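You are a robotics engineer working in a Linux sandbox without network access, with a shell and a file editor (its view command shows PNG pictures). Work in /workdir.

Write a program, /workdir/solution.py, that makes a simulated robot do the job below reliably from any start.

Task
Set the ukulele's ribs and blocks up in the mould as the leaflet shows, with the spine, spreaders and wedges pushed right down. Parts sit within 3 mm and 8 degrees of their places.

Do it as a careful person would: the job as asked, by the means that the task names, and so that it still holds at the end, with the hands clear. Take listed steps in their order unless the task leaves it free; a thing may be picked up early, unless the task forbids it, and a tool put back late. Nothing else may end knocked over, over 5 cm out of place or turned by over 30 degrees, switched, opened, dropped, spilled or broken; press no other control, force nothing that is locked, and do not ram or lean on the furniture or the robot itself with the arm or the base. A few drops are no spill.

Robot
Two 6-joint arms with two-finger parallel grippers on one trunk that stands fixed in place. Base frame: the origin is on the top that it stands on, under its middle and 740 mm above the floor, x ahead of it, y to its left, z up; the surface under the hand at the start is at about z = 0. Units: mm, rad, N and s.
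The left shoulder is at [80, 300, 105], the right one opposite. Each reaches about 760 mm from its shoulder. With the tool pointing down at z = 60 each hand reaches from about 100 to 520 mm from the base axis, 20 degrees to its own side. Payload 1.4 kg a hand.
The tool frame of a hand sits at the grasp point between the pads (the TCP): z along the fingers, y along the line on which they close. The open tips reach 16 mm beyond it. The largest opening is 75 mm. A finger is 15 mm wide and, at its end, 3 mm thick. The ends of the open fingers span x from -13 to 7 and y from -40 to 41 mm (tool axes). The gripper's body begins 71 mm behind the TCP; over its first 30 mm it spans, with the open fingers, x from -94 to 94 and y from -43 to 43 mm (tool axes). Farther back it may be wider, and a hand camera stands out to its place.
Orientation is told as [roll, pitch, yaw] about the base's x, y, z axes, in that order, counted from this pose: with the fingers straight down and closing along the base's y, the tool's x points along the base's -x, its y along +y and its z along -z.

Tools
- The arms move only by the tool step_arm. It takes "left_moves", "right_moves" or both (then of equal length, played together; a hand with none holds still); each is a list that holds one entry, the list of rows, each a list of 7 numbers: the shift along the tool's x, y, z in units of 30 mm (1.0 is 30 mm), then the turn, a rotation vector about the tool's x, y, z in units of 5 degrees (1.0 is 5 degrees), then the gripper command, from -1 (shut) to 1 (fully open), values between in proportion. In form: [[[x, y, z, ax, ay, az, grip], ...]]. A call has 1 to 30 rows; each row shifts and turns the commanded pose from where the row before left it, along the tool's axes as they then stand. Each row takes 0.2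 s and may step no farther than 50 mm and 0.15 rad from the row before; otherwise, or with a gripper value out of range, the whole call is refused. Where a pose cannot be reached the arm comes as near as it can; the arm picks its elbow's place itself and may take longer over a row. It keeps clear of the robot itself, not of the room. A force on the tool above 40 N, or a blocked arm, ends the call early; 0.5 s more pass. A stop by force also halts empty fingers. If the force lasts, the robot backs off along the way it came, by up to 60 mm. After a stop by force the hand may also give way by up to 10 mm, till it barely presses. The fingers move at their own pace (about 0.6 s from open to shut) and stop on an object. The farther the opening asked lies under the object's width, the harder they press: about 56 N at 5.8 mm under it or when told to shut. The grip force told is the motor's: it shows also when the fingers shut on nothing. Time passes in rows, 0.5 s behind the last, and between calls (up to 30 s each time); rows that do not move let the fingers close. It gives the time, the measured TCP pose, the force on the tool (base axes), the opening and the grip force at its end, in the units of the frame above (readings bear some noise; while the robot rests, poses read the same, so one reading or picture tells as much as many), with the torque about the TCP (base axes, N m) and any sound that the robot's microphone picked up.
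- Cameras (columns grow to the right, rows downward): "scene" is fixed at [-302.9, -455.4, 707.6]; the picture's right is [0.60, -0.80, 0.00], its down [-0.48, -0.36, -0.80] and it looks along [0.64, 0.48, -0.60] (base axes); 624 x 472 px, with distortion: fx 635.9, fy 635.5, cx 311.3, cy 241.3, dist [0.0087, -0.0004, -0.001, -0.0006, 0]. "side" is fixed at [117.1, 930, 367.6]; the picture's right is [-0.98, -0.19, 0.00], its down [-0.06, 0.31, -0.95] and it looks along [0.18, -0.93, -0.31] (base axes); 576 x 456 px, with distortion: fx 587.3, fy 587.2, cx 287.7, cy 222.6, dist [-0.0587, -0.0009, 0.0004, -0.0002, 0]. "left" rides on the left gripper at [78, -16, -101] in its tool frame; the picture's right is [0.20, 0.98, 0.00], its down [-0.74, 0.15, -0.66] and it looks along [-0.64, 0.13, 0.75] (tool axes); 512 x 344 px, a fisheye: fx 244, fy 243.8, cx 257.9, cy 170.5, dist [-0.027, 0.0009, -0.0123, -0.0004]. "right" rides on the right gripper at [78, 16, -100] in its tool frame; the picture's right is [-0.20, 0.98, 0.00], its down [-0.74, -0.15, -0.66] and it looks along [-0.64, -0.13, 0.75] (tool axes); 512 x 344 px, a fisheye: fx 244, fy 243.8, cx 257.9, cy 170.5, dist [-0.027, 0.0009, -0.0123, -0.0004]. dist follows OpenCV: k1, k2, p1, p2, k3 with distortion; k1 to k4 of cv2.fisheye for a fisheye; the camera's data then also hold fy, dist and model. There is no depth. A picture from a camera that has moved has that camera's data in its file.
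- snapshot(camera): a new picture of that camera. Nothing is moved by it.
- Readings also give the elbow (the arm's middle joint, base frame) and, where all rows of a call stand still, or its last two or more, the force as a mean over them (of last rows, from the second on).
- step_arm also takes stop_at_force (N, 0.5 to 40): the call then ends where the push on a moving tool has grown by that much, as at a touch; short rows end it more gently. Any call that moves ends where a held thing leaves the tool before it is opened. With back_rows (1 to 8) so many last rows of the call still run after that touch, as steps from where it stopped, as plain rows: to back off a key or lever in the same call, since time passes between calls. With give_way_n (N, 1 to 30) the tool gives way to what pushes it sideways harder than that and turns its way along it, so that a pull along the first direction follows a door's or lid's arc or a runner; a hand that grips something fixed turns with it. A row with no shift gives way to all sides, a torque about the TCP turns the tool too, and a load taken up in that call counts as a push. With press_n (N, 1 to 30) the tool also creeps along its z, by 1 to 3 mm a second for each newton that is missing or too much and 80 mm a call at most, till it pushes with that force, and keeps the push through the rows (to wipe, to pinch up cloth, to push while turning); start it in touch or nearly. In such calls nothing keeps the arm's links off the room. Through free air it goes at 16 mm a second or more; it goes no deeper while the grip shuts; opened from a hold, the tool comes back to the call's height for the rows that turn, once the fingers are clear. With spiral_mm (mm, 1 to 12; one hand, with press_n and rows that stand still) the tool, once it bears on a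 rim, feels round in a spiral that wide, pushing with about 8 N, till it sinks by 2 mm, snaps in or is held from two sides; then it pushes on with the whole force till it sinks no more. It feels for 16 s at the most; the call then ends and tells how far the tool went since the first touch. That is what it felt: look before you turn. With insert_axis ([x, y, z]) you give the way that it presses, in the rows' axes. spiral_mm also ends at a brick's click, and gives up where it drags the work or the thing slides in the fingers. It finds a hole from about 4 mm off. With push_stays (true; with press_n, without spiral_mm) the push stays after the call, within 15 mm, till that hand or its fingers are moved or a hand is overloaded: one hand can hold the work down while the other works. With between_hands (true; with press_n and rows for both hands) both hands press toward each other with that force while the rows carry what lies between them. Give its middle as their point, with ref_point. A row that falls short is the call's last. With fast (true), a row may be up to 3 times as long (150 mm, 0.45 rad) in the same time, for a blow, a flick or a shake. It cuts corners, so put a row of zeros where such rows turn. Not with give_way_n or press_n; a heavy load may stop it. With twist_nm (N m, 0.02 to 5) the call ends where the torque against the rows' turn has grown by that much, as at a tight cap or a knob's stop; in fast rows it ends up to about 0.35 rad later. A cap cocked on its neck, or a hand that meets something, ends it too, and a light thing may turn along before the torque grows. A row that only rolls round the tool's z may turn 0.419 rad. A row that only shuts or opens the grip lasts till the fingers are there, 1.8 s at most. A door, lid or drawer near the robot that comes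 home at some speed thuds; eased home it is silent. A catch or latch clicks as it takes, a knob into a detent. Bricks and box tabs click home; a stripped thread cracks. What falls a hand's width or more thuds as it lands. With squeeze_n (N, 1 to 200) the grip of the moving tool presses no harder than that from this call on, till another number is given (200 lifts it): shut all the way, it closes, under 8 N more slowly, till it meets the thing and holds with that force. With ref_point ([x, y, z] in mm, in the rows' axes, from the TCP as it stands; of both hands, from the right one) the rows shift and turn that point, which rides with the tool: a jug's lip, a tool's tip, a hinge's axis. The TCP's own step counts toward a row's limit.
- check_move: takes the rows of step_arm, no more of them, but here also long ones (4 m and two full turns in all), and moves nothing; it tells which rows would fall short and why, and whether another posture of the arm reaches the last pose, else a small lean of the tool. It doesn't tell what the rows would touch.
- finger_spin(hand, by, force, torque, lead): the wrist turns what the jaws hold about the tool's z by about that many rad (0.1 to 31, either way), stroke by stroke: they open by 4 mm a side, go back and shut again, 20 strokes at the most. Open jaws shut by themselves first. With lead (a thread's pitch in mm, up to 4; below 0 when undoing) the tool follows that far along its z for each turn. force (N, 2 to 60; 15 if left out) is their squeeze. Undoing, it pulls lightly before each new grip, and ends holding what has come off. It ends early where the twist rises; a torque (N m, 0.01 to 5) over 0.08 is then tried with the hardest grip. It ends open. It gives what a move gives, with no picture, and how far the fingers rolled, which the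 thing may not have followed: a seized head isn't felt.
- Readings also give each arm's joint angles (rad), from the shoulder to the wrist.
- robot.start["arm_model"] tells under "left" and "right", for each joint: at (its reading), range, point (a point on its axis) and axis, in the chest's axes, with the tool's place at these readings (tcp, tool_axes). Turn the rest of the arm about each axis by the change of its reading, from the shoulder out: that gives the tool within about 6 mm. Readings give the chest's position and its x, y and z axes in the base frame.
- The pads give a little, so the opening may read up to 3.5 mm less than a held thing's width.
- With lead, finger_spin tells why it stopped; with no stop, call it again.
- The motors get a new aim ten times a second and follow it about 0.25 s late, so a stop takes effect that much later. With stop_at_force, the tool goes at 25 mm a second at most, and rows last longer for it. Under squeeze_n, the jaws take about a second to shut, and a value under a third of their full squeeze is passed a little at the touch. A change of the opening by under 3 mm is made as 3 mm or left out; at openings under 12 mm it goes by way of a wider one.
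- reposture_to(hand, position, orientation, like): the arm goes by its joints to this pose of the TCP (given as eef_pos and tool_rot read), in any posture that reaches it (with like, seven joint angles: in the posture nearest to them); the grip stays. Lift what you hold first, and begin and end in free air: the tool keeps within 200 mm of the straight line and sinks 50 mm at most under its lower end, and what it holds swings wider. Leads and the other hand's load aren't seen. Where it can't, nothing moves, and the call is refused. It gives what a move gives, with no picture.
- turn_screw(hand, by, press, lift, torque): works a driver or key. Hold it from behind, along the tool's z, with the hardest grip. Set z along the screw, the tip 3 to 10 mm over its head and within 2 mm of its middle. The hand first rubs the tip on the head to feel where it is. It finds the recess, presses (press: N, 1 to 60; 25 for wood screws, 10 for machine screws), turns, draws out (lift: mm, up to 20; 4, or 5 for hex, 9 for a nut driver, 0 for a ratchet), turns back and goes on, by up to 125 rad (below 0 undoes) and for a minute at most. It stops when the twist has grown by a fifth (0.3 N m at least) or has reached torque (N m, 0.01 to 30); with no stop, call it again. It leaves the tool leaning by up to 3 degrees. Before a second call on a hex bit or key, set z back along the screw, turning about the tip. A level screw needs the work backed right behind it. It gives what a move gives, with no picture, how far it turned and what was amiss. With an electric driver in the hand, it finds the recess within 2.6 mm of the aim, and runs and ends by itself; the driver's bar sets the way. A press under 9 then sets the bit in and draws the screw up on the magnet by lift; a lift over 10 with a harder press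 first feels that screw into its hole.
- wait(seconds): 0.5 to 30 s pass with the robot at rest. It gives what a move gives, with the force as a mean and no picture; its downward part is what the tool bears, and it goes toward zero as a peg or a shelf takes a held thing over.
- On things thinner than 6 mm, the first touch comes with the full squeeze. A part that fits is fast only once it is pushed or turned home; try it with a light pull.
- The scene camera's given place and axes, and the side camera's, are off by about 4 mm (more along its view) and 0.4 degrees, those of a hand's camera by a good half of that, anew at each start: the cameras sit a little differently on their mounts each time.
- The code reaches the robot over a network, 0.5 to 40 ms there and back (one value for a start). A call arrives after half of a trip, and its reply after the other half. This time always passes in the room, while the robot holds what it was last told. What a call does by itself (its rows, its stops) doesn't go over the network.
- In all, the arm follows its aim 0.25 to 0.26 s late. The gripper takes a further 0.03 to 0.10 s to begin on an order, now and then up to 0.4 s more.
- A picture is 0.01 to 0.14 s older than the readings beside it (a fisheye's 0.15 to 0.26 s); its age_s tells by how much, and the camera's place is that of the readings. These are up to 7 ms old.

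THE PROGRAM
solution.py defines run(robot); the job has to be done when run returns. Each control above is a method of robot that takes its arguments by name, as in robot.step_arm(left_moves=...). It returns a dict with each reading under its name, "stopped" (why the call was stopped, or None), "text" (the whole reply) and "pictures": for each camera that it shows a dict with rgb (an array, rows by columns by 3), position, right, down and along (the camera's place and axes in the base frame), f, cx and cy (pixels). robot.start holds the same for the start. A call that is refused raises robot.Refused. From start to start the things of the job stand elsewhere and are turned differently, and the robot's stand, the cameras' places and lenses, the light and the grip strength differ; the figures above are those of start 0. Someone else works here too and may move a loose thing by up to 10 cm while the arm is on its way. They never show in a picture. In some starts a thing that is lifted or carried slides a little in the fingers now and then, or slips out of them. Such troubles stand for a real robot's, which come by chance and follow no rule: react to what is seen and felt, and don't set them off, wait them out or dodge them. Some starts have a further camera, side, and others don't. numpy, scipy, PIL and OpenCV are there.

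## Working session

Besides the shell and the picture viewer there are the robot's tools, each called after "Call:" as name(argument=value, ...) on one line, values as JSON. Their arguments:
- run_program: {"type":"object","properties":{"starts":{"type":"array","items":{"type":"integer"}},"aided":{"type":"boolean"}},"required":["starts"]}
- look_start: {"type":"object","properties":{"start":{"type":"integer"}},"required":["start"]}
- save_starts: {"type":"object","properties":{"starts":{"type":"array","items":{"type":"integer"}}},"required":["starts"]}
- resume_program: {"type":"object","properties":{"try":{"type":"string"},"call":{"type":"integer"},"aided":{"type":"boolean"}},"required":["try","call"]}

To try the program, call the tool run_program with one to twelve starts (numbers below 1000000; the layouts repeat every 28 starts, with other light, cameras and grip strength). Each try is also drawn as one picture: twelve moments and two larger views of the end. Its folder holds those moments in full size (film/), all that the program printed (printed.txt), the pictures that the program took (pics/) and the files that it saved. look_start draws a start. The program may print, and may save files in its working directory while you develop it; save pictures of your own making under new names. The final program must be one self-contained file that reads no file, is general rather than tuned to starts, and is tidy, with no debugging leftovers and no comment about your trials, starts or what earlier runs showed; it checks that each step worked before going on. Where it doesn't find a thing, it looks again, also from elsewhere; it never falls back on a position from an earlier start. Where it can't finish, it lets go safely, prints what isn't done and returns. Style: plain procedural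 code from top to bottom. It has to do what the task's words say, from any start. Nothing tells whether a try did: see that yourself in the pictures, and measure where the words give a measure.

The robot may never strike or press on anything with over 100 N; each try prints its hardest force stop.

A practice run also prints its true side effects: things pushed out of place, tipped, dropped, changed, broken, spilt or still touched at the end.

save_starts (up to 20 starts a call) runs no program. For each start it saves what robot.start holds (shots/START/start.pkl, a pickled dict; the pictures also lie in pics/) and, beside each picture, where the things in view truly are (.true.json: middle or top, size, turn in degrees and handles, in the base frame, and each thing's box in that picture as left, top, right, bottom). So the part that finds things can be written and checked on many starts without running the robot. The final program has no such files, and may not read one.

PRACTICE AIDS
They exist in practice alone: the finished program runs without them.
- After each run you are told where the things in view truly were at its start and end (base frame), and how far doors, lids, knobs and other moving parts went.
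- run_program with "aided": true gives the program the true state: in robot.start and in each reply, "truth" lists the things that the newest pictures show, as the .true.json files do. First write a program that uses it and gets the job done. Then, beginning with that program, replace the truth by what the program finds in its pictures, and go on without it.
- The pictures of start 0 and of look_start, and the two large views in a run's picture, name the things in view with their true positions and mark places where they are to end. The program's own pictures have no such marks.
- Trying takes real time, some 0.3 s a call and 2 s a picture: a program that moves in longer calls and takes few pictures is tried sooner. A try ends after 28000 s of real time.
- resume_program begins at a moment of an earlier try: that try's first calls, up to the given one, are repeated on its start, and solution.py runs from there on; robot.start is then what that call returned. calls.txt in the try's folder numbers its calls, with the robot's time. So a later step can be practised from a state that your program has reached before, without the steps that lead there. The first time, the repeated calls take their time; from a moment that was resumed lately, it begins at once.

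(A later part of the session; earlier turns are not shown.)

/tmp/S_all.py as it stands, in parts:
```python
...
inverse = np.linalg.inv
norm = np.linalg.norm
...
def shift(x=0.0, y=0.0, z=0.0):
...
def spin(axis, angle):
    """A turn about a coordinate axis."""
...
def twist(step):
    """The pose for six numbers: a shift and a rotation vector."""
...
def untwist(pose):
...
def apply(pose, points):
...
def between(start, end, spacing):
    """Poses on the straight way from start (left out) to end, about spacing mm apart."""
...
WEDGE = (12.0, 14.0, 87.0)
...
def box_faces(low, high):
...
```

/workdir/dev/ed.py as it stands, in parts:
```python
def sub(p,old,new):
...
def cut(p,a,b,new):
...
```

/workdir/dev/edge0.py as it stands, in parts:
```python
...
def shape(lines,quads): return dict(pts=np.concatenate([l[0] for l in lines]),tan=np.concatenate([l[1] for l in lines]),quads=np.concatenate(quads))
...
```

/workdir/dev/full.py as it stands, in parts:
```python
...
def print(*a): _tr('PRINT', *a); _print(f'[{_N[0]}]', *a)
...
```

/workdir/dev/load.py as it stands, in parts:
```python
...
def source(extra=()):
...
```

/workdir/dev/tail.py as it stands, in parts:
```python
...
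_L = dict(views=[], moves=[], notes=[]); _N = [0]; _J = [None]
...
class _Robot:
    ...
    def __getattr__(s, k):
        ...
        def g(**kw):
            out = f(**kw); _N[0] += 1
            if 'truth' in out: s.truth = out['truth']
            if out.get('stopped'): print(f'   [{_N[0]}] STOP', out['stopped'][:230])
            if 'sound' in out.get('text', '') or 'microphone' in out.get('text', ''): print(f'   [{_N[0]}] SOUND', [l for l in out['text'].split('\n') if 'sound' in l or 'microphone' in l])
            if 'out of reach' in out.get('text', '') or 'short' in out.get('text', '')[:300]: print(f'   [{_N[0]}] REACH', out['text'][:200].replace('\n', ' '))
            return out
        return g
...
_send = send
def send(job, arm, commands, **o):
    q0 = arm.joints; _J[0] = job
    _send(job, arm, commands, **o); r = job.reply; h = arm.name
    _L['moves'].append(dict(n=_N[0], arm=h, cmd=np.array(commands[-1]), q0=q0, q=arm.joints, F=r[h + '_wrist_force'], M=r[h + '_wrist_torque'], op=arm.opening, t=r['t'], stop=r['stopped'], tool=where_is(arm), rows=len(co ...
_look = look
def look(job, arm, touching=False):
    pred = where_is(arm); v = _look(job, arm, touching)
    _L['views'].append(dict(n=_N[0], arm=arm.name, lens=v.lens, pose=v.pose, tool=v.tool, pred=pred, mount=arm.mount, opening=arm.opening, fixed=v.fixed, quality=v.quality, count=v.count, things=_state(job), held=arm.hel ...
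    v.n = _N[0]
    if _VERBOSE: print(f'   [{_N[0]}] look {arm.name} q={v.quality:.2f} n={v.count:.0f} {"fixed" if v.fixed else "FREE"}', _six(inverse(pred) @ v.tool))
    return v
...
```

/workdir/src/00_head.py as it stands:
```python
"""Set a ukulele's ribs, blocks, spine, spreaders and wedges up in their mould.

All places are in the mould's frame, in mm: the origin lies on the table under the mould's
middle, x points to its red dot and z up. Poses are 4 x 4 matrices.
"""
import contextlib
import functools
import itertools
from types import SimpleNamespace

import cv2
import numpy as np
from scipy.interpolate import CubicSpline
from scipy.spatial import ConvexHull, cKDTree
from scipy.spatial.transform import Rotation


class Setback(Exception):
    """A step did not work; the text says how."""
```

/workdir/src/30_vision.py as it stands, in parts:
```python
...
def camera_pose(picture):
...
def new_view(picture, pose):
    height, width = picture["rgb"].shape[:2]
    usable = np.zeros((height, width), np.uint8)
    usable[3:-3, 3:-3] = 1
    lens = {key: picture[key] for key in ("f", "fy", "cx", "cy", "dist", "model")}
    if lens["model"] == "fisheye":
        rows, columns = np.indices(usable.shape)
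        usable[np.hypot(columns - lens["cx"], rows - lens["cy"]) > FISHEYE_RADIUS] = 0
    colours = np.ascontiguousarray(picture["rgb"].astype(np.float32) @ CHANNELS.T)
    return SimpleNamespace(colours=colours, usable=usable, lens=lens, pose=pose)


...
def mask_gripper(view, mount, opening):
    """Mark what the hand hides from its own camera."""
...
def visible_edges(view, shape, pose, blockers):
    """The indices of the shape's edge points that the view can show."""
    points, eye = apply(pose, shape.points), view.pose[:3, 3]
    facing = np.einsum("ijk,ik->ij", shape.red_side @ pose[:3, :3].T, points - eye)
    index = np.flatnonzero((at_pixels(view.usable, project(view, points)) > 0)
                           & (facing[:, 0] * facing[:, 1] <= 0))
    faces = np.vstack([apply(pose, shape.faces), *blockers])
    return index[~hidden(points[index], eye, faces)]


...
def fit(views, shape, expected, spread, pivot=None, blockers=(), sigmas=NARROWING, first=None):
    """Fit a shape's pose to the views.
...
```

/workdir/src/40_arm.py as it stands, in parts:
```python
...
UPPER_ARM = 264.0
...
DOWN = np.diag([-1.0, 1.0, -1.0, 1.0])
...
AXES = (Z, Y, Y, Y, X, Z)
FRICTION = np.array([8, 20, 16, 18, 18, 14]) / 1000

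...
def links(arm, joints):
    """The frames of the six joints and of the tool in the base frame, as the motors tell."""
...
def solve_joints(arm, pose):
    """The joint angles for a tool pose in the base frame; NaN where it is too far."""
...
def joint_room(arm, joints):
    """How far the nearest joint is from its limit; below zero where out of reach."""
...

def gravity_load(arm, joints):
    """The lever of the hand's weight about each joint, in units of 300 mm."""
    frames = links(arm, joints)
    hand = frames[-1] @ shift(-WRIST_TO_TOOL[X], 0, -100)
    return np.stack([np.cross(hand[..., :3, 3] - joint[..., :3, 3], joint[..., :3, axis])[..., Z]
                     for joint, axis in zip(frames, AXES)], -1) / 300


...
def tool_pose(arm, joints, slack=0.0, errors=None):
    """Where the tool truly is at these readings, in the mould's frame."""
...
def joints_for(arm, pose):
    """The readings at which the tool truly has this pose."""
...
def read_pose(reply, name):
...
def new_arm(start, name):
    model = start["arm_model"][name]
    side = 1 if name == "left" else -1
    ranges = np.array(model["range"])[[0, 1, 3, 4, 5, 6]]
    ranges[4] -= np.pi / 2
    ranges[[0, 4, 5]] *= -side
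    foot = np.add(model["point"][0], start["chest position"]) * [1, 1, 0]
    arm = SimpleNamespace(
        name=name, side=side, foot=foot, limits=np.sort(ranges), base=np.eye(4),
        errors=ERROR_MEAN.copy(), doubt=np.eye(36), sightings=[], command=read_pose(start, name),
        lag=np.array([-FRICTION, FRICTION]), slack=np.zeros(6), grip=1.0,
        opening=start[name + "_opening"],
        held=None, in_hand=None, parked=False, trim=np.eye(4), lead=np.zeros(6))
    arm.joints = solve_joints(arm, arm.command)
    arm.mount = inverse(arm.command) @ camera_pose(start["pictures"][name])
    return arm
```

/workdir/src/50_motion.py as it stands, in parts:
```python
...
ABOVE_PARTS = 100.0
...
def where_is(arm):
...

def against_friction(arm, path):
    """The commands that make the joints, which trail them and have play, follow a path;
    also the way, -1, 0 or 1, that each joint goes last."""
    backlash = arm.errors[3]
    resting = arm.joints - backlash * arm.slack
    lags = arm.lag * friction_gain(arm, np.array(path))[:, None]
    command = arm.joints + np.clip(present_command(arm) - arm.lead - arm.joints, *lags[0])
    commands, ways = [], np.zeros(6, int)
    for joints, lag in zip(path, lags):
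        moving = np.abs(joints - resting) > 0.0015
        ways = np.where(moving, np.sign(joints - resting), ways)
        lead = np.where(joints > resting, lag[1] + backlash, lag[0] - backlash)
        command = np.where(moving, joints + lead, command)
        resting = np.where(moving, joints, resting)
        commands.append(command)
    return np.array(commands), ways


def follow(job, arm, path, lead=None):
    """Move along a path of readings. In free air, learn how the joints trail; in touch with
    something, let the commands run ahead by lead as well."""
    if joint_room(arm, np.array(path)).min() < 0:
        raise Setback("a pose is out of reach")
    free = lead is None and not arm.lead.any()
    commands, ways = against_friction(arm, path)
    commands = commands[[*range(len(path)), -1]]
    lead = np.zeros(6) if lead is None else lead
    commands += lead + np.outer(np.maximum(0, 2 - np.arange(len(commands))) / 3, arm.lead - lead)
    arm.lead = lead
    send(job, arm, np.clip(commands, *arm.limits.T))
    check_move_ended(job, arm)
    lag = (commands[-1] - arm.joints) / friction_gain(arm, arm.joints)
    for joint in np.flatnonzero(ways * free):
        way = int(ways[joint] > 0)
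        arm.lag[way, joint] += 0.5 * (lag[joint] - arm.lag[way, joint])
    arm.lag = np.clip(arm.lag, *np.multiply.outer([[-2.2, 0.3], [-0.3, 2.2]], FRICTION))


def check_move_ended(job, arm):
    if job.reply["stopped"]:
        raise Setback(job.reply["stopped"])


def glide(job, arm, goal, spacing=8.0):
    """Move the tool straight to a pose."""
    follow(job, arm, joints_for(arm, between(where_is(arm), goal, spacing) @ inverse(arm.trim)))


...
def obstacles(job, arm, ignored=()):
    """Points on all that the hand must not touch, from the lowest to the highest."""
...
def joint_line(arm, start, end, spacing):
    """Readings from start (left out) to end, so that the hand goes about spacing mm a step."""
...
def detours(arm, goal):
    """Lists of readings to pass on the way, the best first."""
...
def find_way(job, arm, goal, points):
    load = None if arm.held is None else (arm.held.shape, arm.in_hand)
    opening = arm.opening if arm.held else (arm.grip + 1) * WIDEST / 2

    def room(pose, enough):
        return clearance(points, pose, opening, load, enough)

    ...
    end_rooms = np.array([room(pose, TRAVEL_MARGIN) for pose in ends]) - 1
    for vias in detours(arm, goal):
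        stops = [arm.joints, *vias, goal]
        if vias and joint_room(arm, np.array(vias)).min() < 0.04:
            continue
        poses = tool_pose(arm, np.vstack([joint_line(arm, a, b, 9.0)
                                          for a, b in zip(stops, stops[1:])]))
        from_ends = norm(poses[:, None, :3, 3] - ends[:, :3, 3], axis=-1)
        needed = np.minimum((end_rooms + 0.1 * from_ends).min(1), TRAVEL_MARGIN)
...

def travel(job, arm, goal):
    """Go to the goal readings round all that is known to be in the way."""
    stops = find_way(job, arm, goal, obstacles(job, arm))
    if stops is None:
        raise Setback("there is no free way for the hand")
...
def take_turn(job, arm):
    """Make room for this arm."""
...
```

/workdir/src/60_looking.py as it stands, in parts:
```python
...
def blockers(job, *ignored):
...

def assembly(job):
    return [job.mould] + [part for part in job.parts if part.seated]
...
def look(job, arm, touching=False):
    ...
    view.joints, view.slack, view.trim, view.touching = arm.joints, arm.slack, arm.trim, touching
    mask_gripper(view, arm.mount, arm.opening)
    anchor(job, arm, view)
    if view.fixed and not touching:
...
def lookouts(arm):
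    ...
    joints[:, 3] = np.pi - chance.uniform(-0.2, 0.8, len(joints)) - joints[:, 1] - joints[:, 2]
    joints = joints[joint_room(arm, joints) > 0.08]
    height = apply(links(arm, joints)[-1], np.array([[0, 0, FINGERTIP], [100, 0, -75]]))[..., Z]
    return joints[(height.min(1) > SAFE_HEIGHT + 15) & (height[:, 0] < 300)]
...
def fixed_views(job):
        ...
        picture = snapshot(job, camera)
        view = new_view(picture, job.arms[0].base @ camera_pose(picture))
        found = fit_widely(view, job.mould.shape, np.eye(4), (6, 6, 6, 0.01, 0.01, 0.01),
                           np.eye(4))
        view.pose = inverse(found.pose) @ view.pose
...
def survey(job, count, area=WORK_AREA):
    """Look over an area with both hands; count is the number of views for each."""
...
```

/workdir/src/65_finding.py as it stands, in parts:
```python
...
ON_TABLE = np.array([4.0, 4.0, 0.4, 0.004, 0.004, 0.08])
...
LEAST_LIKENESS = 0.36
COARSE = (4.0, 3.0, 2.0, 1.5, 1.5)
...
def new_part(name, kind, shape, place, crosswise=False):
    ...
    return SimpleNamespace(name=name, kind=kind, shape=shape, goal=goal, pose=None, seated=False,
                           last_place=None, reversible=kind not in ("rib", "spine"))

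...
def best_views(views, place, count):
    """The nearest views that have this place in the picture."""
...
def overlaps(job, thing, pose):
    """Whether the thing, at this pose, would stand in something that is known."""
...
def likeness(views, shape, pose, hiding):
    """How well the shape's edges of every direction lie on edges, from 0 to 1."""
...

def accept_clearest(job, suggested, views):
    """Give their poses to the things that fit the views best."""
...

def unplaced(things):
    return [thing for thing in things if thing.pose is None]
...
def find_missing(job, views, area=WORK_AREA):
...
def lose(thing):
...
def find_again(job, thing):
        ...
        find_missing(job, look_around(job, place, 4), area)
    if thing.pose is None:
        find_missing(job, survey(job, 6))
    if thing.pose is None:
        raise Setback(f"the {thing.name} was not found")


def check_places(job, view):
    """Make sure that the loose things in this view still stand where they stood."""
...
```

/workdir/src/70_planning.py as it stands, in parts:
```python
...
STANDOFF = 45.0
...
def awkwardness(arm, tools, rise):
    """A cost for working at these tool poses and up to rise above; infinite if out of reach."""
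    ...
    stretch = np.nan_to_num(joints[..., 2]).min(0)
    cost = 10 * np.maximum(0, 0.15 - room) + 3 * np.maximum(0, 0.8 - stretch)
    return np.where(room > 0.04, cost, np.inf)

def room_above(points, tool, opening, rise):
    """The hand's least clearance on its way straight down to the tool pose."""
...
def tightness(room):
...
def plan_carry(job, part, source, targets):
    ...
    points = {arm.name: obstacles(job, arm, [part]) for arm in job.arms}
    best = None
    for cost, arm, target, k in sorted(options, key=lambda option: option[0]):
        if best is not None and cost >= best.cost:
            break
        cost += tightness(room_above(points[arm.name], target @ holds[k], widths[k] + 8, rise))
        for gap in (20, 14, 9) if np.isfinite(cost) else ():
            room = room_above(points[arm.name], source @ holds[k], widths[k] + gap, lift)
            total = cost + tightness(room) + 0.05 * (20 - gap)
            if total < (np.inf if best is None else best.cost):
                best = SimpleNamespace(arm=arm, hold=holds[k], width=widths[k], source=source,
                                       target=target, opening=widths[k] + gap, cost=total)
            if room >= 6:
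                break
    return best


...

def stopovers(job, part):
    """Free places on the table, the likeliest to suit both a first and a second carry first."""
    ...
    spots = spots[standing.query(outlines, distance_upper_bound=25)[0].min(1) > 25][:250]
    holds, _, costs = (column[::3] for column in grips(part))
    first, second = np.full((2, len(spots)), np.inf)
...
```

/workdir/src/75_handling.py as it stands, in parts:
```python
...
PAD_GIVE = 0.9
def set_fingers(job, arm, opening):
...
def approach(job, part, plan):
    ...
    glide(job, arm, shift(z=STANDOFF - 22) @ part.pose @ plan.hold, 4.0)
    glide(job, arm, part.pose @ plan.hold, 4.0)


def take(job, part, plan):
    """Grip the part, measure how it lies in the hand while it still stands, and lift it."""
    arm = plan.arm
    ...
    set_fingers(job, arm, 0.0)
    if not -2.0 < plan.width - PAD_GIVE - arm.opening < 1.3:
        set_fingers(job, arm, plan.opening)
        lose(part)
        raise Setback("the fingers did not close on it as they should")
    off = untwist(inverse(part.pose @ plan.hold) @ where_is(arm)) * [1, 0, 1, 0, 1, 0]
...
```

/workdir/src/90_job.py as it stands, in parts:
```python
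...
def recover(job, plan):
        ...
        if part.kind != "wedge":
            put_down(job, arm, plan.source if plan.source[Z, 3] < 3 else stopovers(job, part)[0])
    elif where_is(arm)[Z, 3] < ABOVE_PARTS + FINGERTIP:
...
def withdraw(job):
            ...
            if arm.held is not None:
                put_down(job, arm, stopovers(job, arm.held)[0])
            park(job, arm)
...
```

View /workdir/v/a.png

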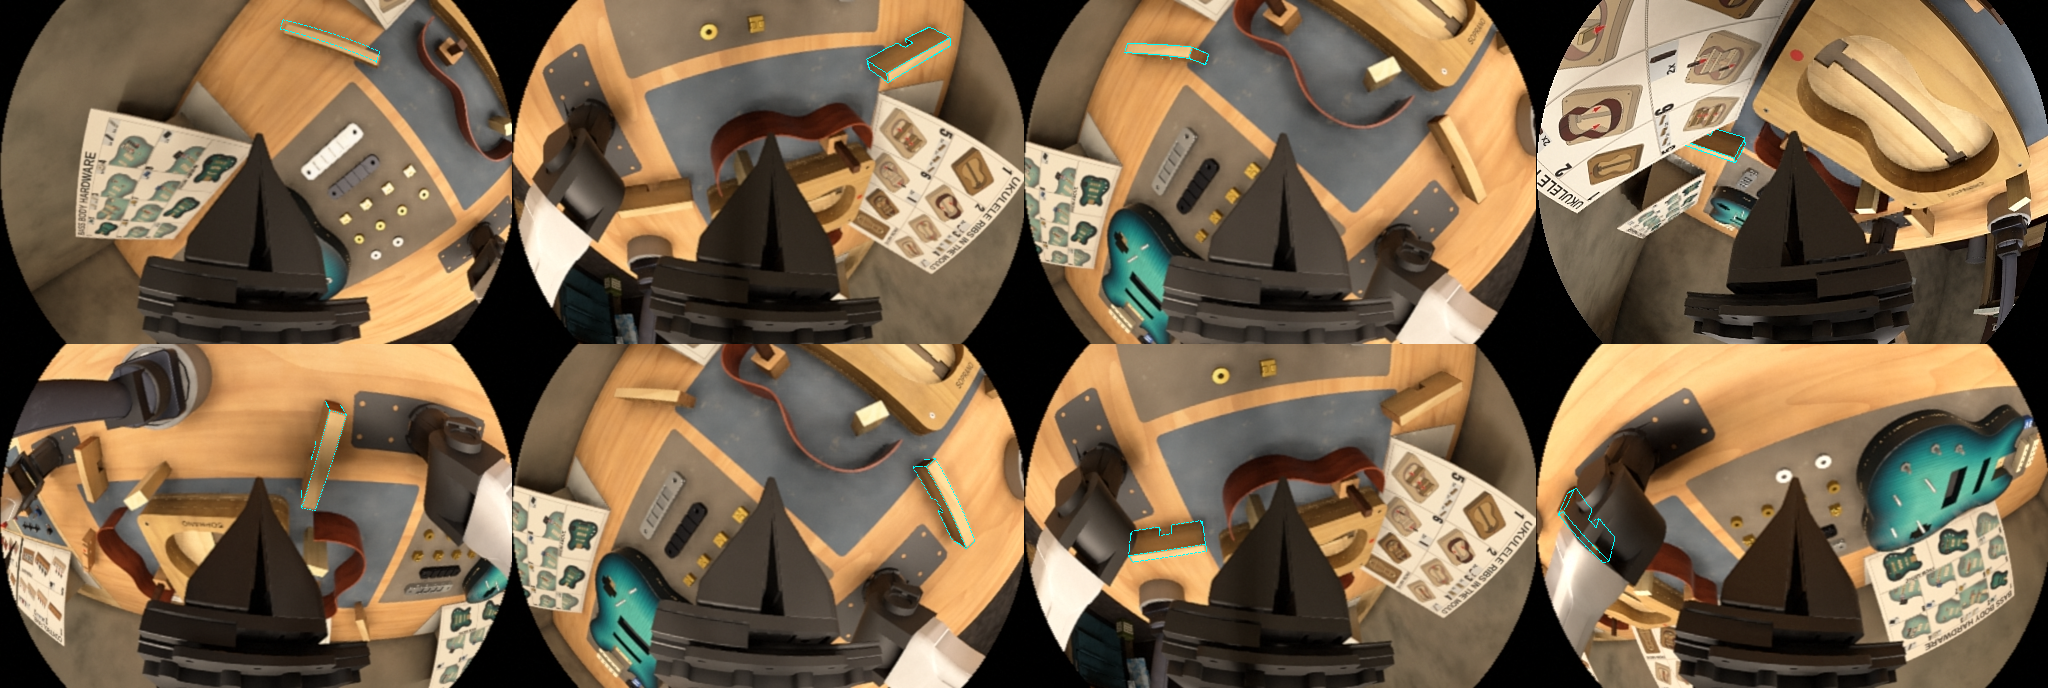

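```bash
cd /workdir/dev
python3 - <<'EOF'
from ed import *
sub('00_head.py','import itertools\n','import itertools\nimport re\n')
# --- arm
sub('40_arm.py','''def gravity_load(arm, joints):''','''def body_room(arm, joints):
    """Roughly how much nearer the robot lets the hand come to its upper arm, foot and trunk."""
    frames = links(arm, joints)
    balls = apply(frames[-1], HAND_BALLS[:, :3])
    rooms = []
    for pose, length, radius in ((frames[1] @ shift(-24), UPPER_ARM, 55), (frames[0], 95, 67),
                                 (np.eye(4), 90, 60), (np.eye(4), 600, 30)):
        near = apply(inverse(np.nan_to_num(pose) + 1e-9 * np.eye(4)), balls)
        near[..., Z] -= np.clip(near[..., Z], 0, length)
        rooms.append((norm(near, axis=-1) - HAND_BALLS[:, 3]).min(-1) - radius)
    return np.nan_to_num(np.min(rooms, 0), nan=-np.inf)


def gravity_load(arm, joints):'''.replace('near = apply(inverse(np.nan_to_num(pose) + 1e-9 * np.eye(4)), balls)','near = (balls - pose[..., None, :3, 3]) @ pose[..., :3, :3]'))
sub('40_arm.py','''FRICTION = np.array''','''HAND_BALLS = np.array([[96, 0, -106, 9], [-49, 0, -110, 50], [-12, 30, -45, 30],
                       [-12, -30, -45, 30]])
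SURELY_FREE = 40.0
FRICTION = np.array''')
sub('40_arm.py','parked=False, trim','parked=False, adrift=False, trim')
# --- motion
cut('50_motion.py','def send(','def against_friction','''def rows_through(arm, poses):
    """The rows that take the commanded pose through these poses."""
    steps = untwist(inverse(np.array([arm.command, *poses[:-1]])) @ poses)
    return [[*(step[:3] / 30).tolist(), *(np.degrees(step[3:]) / 5).tolist(), arm.grip]
            for step in steps]


def send(job, arm, commands, **options):
    """Command these joint angles, one a row, and take in the readings."""
    stops = [arm.command, *links(arm, np.array(commands))[-1]]
    poses = np.vstack([between(a, b, 28.0) for a, b in zip(stops, stops[1:])])
    for first in range(0, len(poses), 30):
        batch = poses[first:first + 30]
        try:
            job.reply = job.robot.step_arm(**{arm.name + "_moves": [rows_through(arm, batch)]},
                                           **options)
        except job.robot.Refused as refusal:
            raise Setback(f"the robot refused a move: {refusal}") from None
        arm.command, arm.opening = batch[-1], job.reply[arm.name + "_opening"]
        arm.joints = solve_joints(arm, read_pose(job.reply, arm.name))
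        if job.reply["stopped"]:
            for each in job.arms:
                each.command, each.lead = read_pose(job.reply, each.name), np.zeros(6)
                each.adrift = False
            raise Setback(job.reply["stopped"])
        if f"{arm.name} hand out of reach" in job.reply["text"]:
            arm.command, arm.lead, arm.adrift = read_pose(job.reply, arm.name), np.zeros(6), True
            raise Setback("the hand fell short of a pose")
    arm.slack = np.tanh(3 * (commands[-1] - arm.joints) / FRICTION)


def restate_command(job, arm):
    """Where an arm fell short, the robot has changed its commanded pose; set it outright."""
    turn = Rotation.from_matrix((arm.command @ DOWN)[:3, :3]).as_euler("xyz")
    with contextlib.suppress(job.robot.Refused):
        job.reply = job.robot.reposture_to(
            hand=arm.name, position=arm.command[:3, 3].tolist(), orientation=turn.tolist(),
            like=list(job.reply[arm.name + "_joint angles"]))
        arm.joints, arm.adrift = solve_joints(arm, read_pose(job.reply, arm.name)), False


def robot_allows(job, arm, tools):
    """Whether the hand may go to these poses; near its own body the robot is asked."""
    joints = joints_for(arm, tools)
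    if body_room(arm, joints).min() > SURELY_FREE:
        return True
    take_turn(job, arm)
    way = np.linspace(arm.joints, joints[0], 6)[1:]
    poses = links(arm, np.vstack([way, joints + [0, 0, 0.04, 0, 0, 0]]))[-1]
    reply = job.robot.check_move(**{arm.name + "_moves": [rows_through(arm, poses)]})
    short = reply.get(f"{arm.name} hand would fall short", "").split("(")[0]
    return all(int(row) <= len(way) for row in re.findall(r"\\d+", short))


''')
sub('50_motion.py','''    check_move_ended(job, arm)
    lag =''','''    lag =''')
cut('50_motion.py','def check_move_ended','def glide','')
sub('50_motion.py','''    for vias in detours(arm, goal):
        stops = [arm.joints, *vias, goal]
        if vias and joint_room(arm, np.array(vias)).min() < 0.04:
            continue
        poses = tool_pose(arm, np.vstack([joint_line(arm, a, b, 9.0)
                                          for a, b in zip(stops, stops[1:])]))
''','''    from_body = min(SURELY_FREE, *body_room(arm, np.array([arm.joints, goal]))) - 3
    for vias in detours(arm, goal):
        stops = [arm.joints, *vias, goal]
        path = np.vstack([joint_line(arm, a, b, 9.0) for a, b in zip(stops, stops[1:])])
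        if body_room(arm, path).min() < from_body or any(joint_room(arm, v) < 0.04 for v in vias):
            continue
        poses = tool_pose(arm, path)
''')
sub('50_motion.py','''    stops = find_way(job, arm, goal, obstacles(job, arm))
''','''    if joint_room(arm, goal) < 0:
        raise Setback("a pose is out of reach")
    if arm.adrift:
        restate_command(job, arm)
    stops = find_way(job, arm, goal, obstacles(job, arm))
''')
sub('60_looking.py','''    joints = joints[joint_room(arm, joints) > 0.08]
''','''    joints = joints[(joint_room(arm, joints) > 0.08) & (body_room(arm, joints) > SURELY_FREE)]
''')
# --- the robot hides things
sub('30_vision.py','usable=usable, lens=lens, pose=pose)','usable=usable, lens=lens, pose=pose, robot=[])')
sub('30_vision.py','faces = np.vstack([apply(pose, shape.faces), *blockers])','faces = np.vstack([apply(pose, shape.faces), *blockers, *view.robot])')
sub('60_looking.py','''def assembly(job):''','''def robot_faces(job):
    """The arms' feet, upper arms and forearms as boxes."""
    boxes = [box_faces((-40, -40, 0), (40, 40, 120)), box_faces((-35, -35, -25), (35, 35, 290)),
             box_faces((-80, -30, -25), (20, 30, 240))]
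    return [apply(arm.base @ twist(arm.errors[0]) @ link, box)
            for arm in job.arms for link, box in zip(links(arm, arm.joints), boxes)]


def assembly(job):''')
sub('60_looking.py','''    mask_gripper(view, arm.mount, arm.opening)
    anchor''','''    view.robot = robot_faces(job)
    mask_gripper(view, arm.mount, arm.opening)
    anchor''')
sub('60_looking.py','''        view = new_view(picture, job.arms[0].base @ camera_pose(picture))
''','''        view = new_view(picture, job.arms[0].base @ camera_pose(picture))
        view.robot = robot_faces(job)
''')
# --- look-alikes
cut('65_finding.py','def accept_clearest','def unplaced','''def rate(job, thing, pose, views):
    """Fit a thing that may stand about here; give its likeness, the thing and its pose."""
    shown, hiding = best_views(views, pose[:3, 3] + [0, 0, 30], 5), blockers(job, thing)
    found = fit(shown, thing.shape, pose, ON_TABLE, blockers=hiding, sigmas=COARSE)
    score = likeness(shown, thing.shape, found.pose, hiding) if found.quality > 0.25 else 0.0
    return score, thing, found.pose


def look_alikes(job, thing, pose):
    """The blocks or spreaders of other lengths, each laid flush with either end of this one."""
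    for other in job.parts if thing.kind in ("block", "spreader") else ():
        if other.kind == thing.kind and other is not thing and not other.seated:
            longer = np.ptp(other.shape.points[:, X]) - np.ptp(thing.shape.points[:, X])
            yield from ((other, pose @ shift(end * longer / 2)) for end in (-1, 1))


def accept_clearest(job, suggested, views):
    """Give their poses to the things that fit the views best."""
    fits = sorted((rate(job, *pair, views) for pair in suggested), key=lambda found: -found[0])
    for score, thing, pose in fits:
        if score < max(0.8 * fits[0][0], LEAST_LIKENESS):
            break
        if thing.pose is None and not overlaps(job, thing, pose):
            rivals = [rate(job, *pair, views) for pair in look_alikes(job, thing, pose)]
            score, thing, pose = max([(score, thing, pose), *rivals], key=lambda found: found[0])
            if thing.pose is None or score > thing.likeness:
                thing.pose, thing.likeness = pose, score


''')
sub('65_finding.py','''    if thing.pose is None:
        find_missing(job, survey(job, 6))
''','''    if thing.pose is None:
        views = survey(job, 6)
        for part in job.parts:
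            if part.kind == thing.kind and part.pose is not None and not part.seated:
                lose(part)
        find_missing(job, views)
''')
sub('65_finding.py','last_place=None, reversible','last_place=None, likeness=0.0, reversible')
# --- planning
sub('70_planning.py','''    cost = 10 * np.maximum(0, 0.15 - room) + 3 * np.maximum(0, 0.8 - stretch)
    return np.where(room > 0.04, cost, np.inf)''','''    from_body = body_room(arm, joints).min(0)
    cost = (10 * np.maximum(0, 0.15 - room) + 3 * np.maximum(0, 0.8 - stretch)
            + 0.08 * np.maximum(0, SURELY_FREE - from_body))
    return np.where((room > 0.04) & (from_body > -10), cost, np.inf)''')
sub('70_planning.py','''    best = None
    for cost, arm, target, k in sorted(options, key=lambda option: option[0]):
        if best is not None and cost >= best.cost:
            break
        cost += tightness(room_above(points[arm.name], target @ holds[k], widths[k] + 8, rise))
        for gap in (20, 14, 9) if np.isfinite(cost) else ():
            room = room_above(points[arm.name], source @ holds[k], widths[k] + gap, lift)
            total = cost + tightness(room) + 0.05 * (20 - gap)
            if total < (np.inf if best is None else best.cost):
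                best = SimpleNamespace(arm=arm, hold=holds[k], width=widths[k], source=source,
                                       target=target, opening=widths[k] + gap, cost=total)
            if room >= 6:
                break
    return best
''','''    best, least = None, np.inf
    for cost, arm, target, k in sorted(options, key=lambda option: option[0]):
        if cost >= least:
            break
        hold, width, near = holds[k], widths[k], points[arm.name]
        cost += tightness(room_above(near, target @ hold, width + 8, rise))
        if cost >= least:
            continue
        cost, gap = min((cost + tightness(room_above(near, source @ hold, width + gap, lift))
                         + 0.05 * (20 - gap), gap) for gap in (20, 14, 9))
        if cost < least and all(robot_allows(job, arm, shift(z=[z, z / 2, 0]) @ pose @ hold)
                                for pose, z in ((source, lift), (target, rise))):
            best, least = SimpleNamespace(arm=arm, hold=hold, width=width, source=source,
                                          target=target, opening=width + gap, cost=cost), cost
    return best
''')
cut('70_planning.py','def stopovers','    holds, _, costs','''def free_spots(job, part):
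    """Poses in which the part could stand on the table, well clear of all else."""
    x, y, yaw = job.chance.uniform([-280, -290, -np.pi], [130, 290, np.pi], (3000, 3)).T
    spots = (shift(x, y) @ spin(Z, yaw))[x > job.arms[0].base[X, 3] + 130]
    points = np.vstack([obstacles(job, arm, [part]) for arm in job.arms])
    standing = cKDTree(points[points[:, Z] < ABOVE_PARTS, :2])
    outlines = apply(spots, part.shape.points[::12])[..., :2]
    return spots[standing.query(outlines, distance_upper_bound=25)[0].min(1) > 25][:250]


def resting_place(job, arm):
    """A free spot at which the hand can stand up what it holds."""
    spots, hold = free_spots(job, arm.held), inverse(arm.in_hand)
    costs = awkwardness(arm, spots @ hold, STANDOFF)
    points = obstacles(job, arm)
    for spot in spots[np.argsort(costs)[:np.isfinite(costs).sum()]]:
        if (room_above(points, spot @ hold, arm.opening + 9, STANDOFF) > 6
                and robot_allows(job, arm, shift(z=[STANDOFF, 0]) @ spot @ hold)):
            return spot
    raise Setback("there is no free place to put it down")


def stopovers(job, part):
    """Free spots, the likeliest to suit both a first and a second carry first."""
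    spots = free_spots(job, part)
''')
# --- handling
sub('75_handling.py','''    glide(job, arm, part.pose @ plan.hold, 4.0)

''','''    glide(job, arm, part.pose @ plan.hold, 4.0)
    if norm((where_is(arm) - part.pose @ plan.hold)[:3, 3]) > 7:
        raise Setback("the fingers did not get round it")

''')
sub('75_handling.py','''        set_fingers(job, arm, plan.opening)
        lose(part)
''','''        crosswise = part.kind == "wedge" and min(WEDGE) - 3 < arm.opening < max(WEDGE)
        set_fingers(job, arm, plan.opening)
        if crosswise:
            part.pose = part.pose @ spin(Z, np.pi / 2)
        else:
            lose(part)
''')
sub('75_handling.py','if not -2.0 < plan.width - PAD_GIVE - arm.opening < 1.3:','if not -2.0 + (part.kind == "wedge") < plan.width - PAD_GIVE - arm.opening < 1.3:')
sub('90_job.py','plan.source if plan.source[Z, 3] < 3 else stopovers(job, part)[0])','resting_place(job, arm))')
sub('90_job.py','stopovers(job, arm.held)[0])','resting_place(job, arm))')
EOF
python3 - <<'EOF'
s=open('/workdir/dev/tail.py').read()
a=s.index("            if 'out of reach'");b=s.index("            return out")
s=s[:a]+"            if k == 'step_arm' and 'out of reach' in out.get('text', ''): print(f'   [{_N[0]}] REACH', [l for l in out['text'].split('\\n') if 'out of reach' in l])\n"+s[b:]
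s=s.replace("""    _send(job, arm, commands, **o); r = job.reply; h = arm.name
    _L['moves']""","""    try: _send(job, arm, commands, **o)
    finally:
      r = job.reply; h = arm.name
      _L['moves']""").replace("base=arm.base @ twist(arm.errors[0])))","base=arm.base @ twist(arm.errors[0]), touching=touching, joints=[a.joints for a in job.arms]))")
open('/workdir/dev/tail.py','w').write(s)
EOF
cd ..; grep -h "op [0-9.]*$" runs/029*/trace.txt runs/02[678]*/trace.txt | awk '{print $3,$4,$NF}' | sort | uniq -c | awk '{printf "%s %s:%s x%s; ", $2,$3,$4,$1}'; python3 dev/build.py tail full
```

```text
left rib:1.3 x2; left rib:1.4 x1; left rib:1.5 x1; left rib:1.6 x2; left rib:1.8 x1; long spreader:15.2 x4; long spreader:15.3 x1; long spreader:15.4 x2; medium spreader:15.0 x2; medium spreader:15.4 x1; neck block:36.9 x1; neck block:37.0 x1; neck block:37.1 x4; neck block:37.2 x1; neck block:37.4 x1; neck wedge:12.9 x2; neck wedge:13.1 x1; right rib:1.0 x1; right rib:1.2 x1; right rib:1.3 x1; right rib:1.4 x2; right rib:1.5 x2; short spreader:14.6 x1; short spreader:14.7 x1; short spreader:15.0 x8; short spreader:15.2 x1; short spreader:15.4 x1; spine off:17.4 x3; spine off:17.6 x3; spine off:17.8 x1; tail block:28.7 x1; tail block:28.9 x1; tail block:29.0 x2; tail block:29.1 x2; tail block:29.2 x1; tail wedge:12.6 x1; tail wedge:12.9 x1; tail wedge:13.1 x1; 2068 lines
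```

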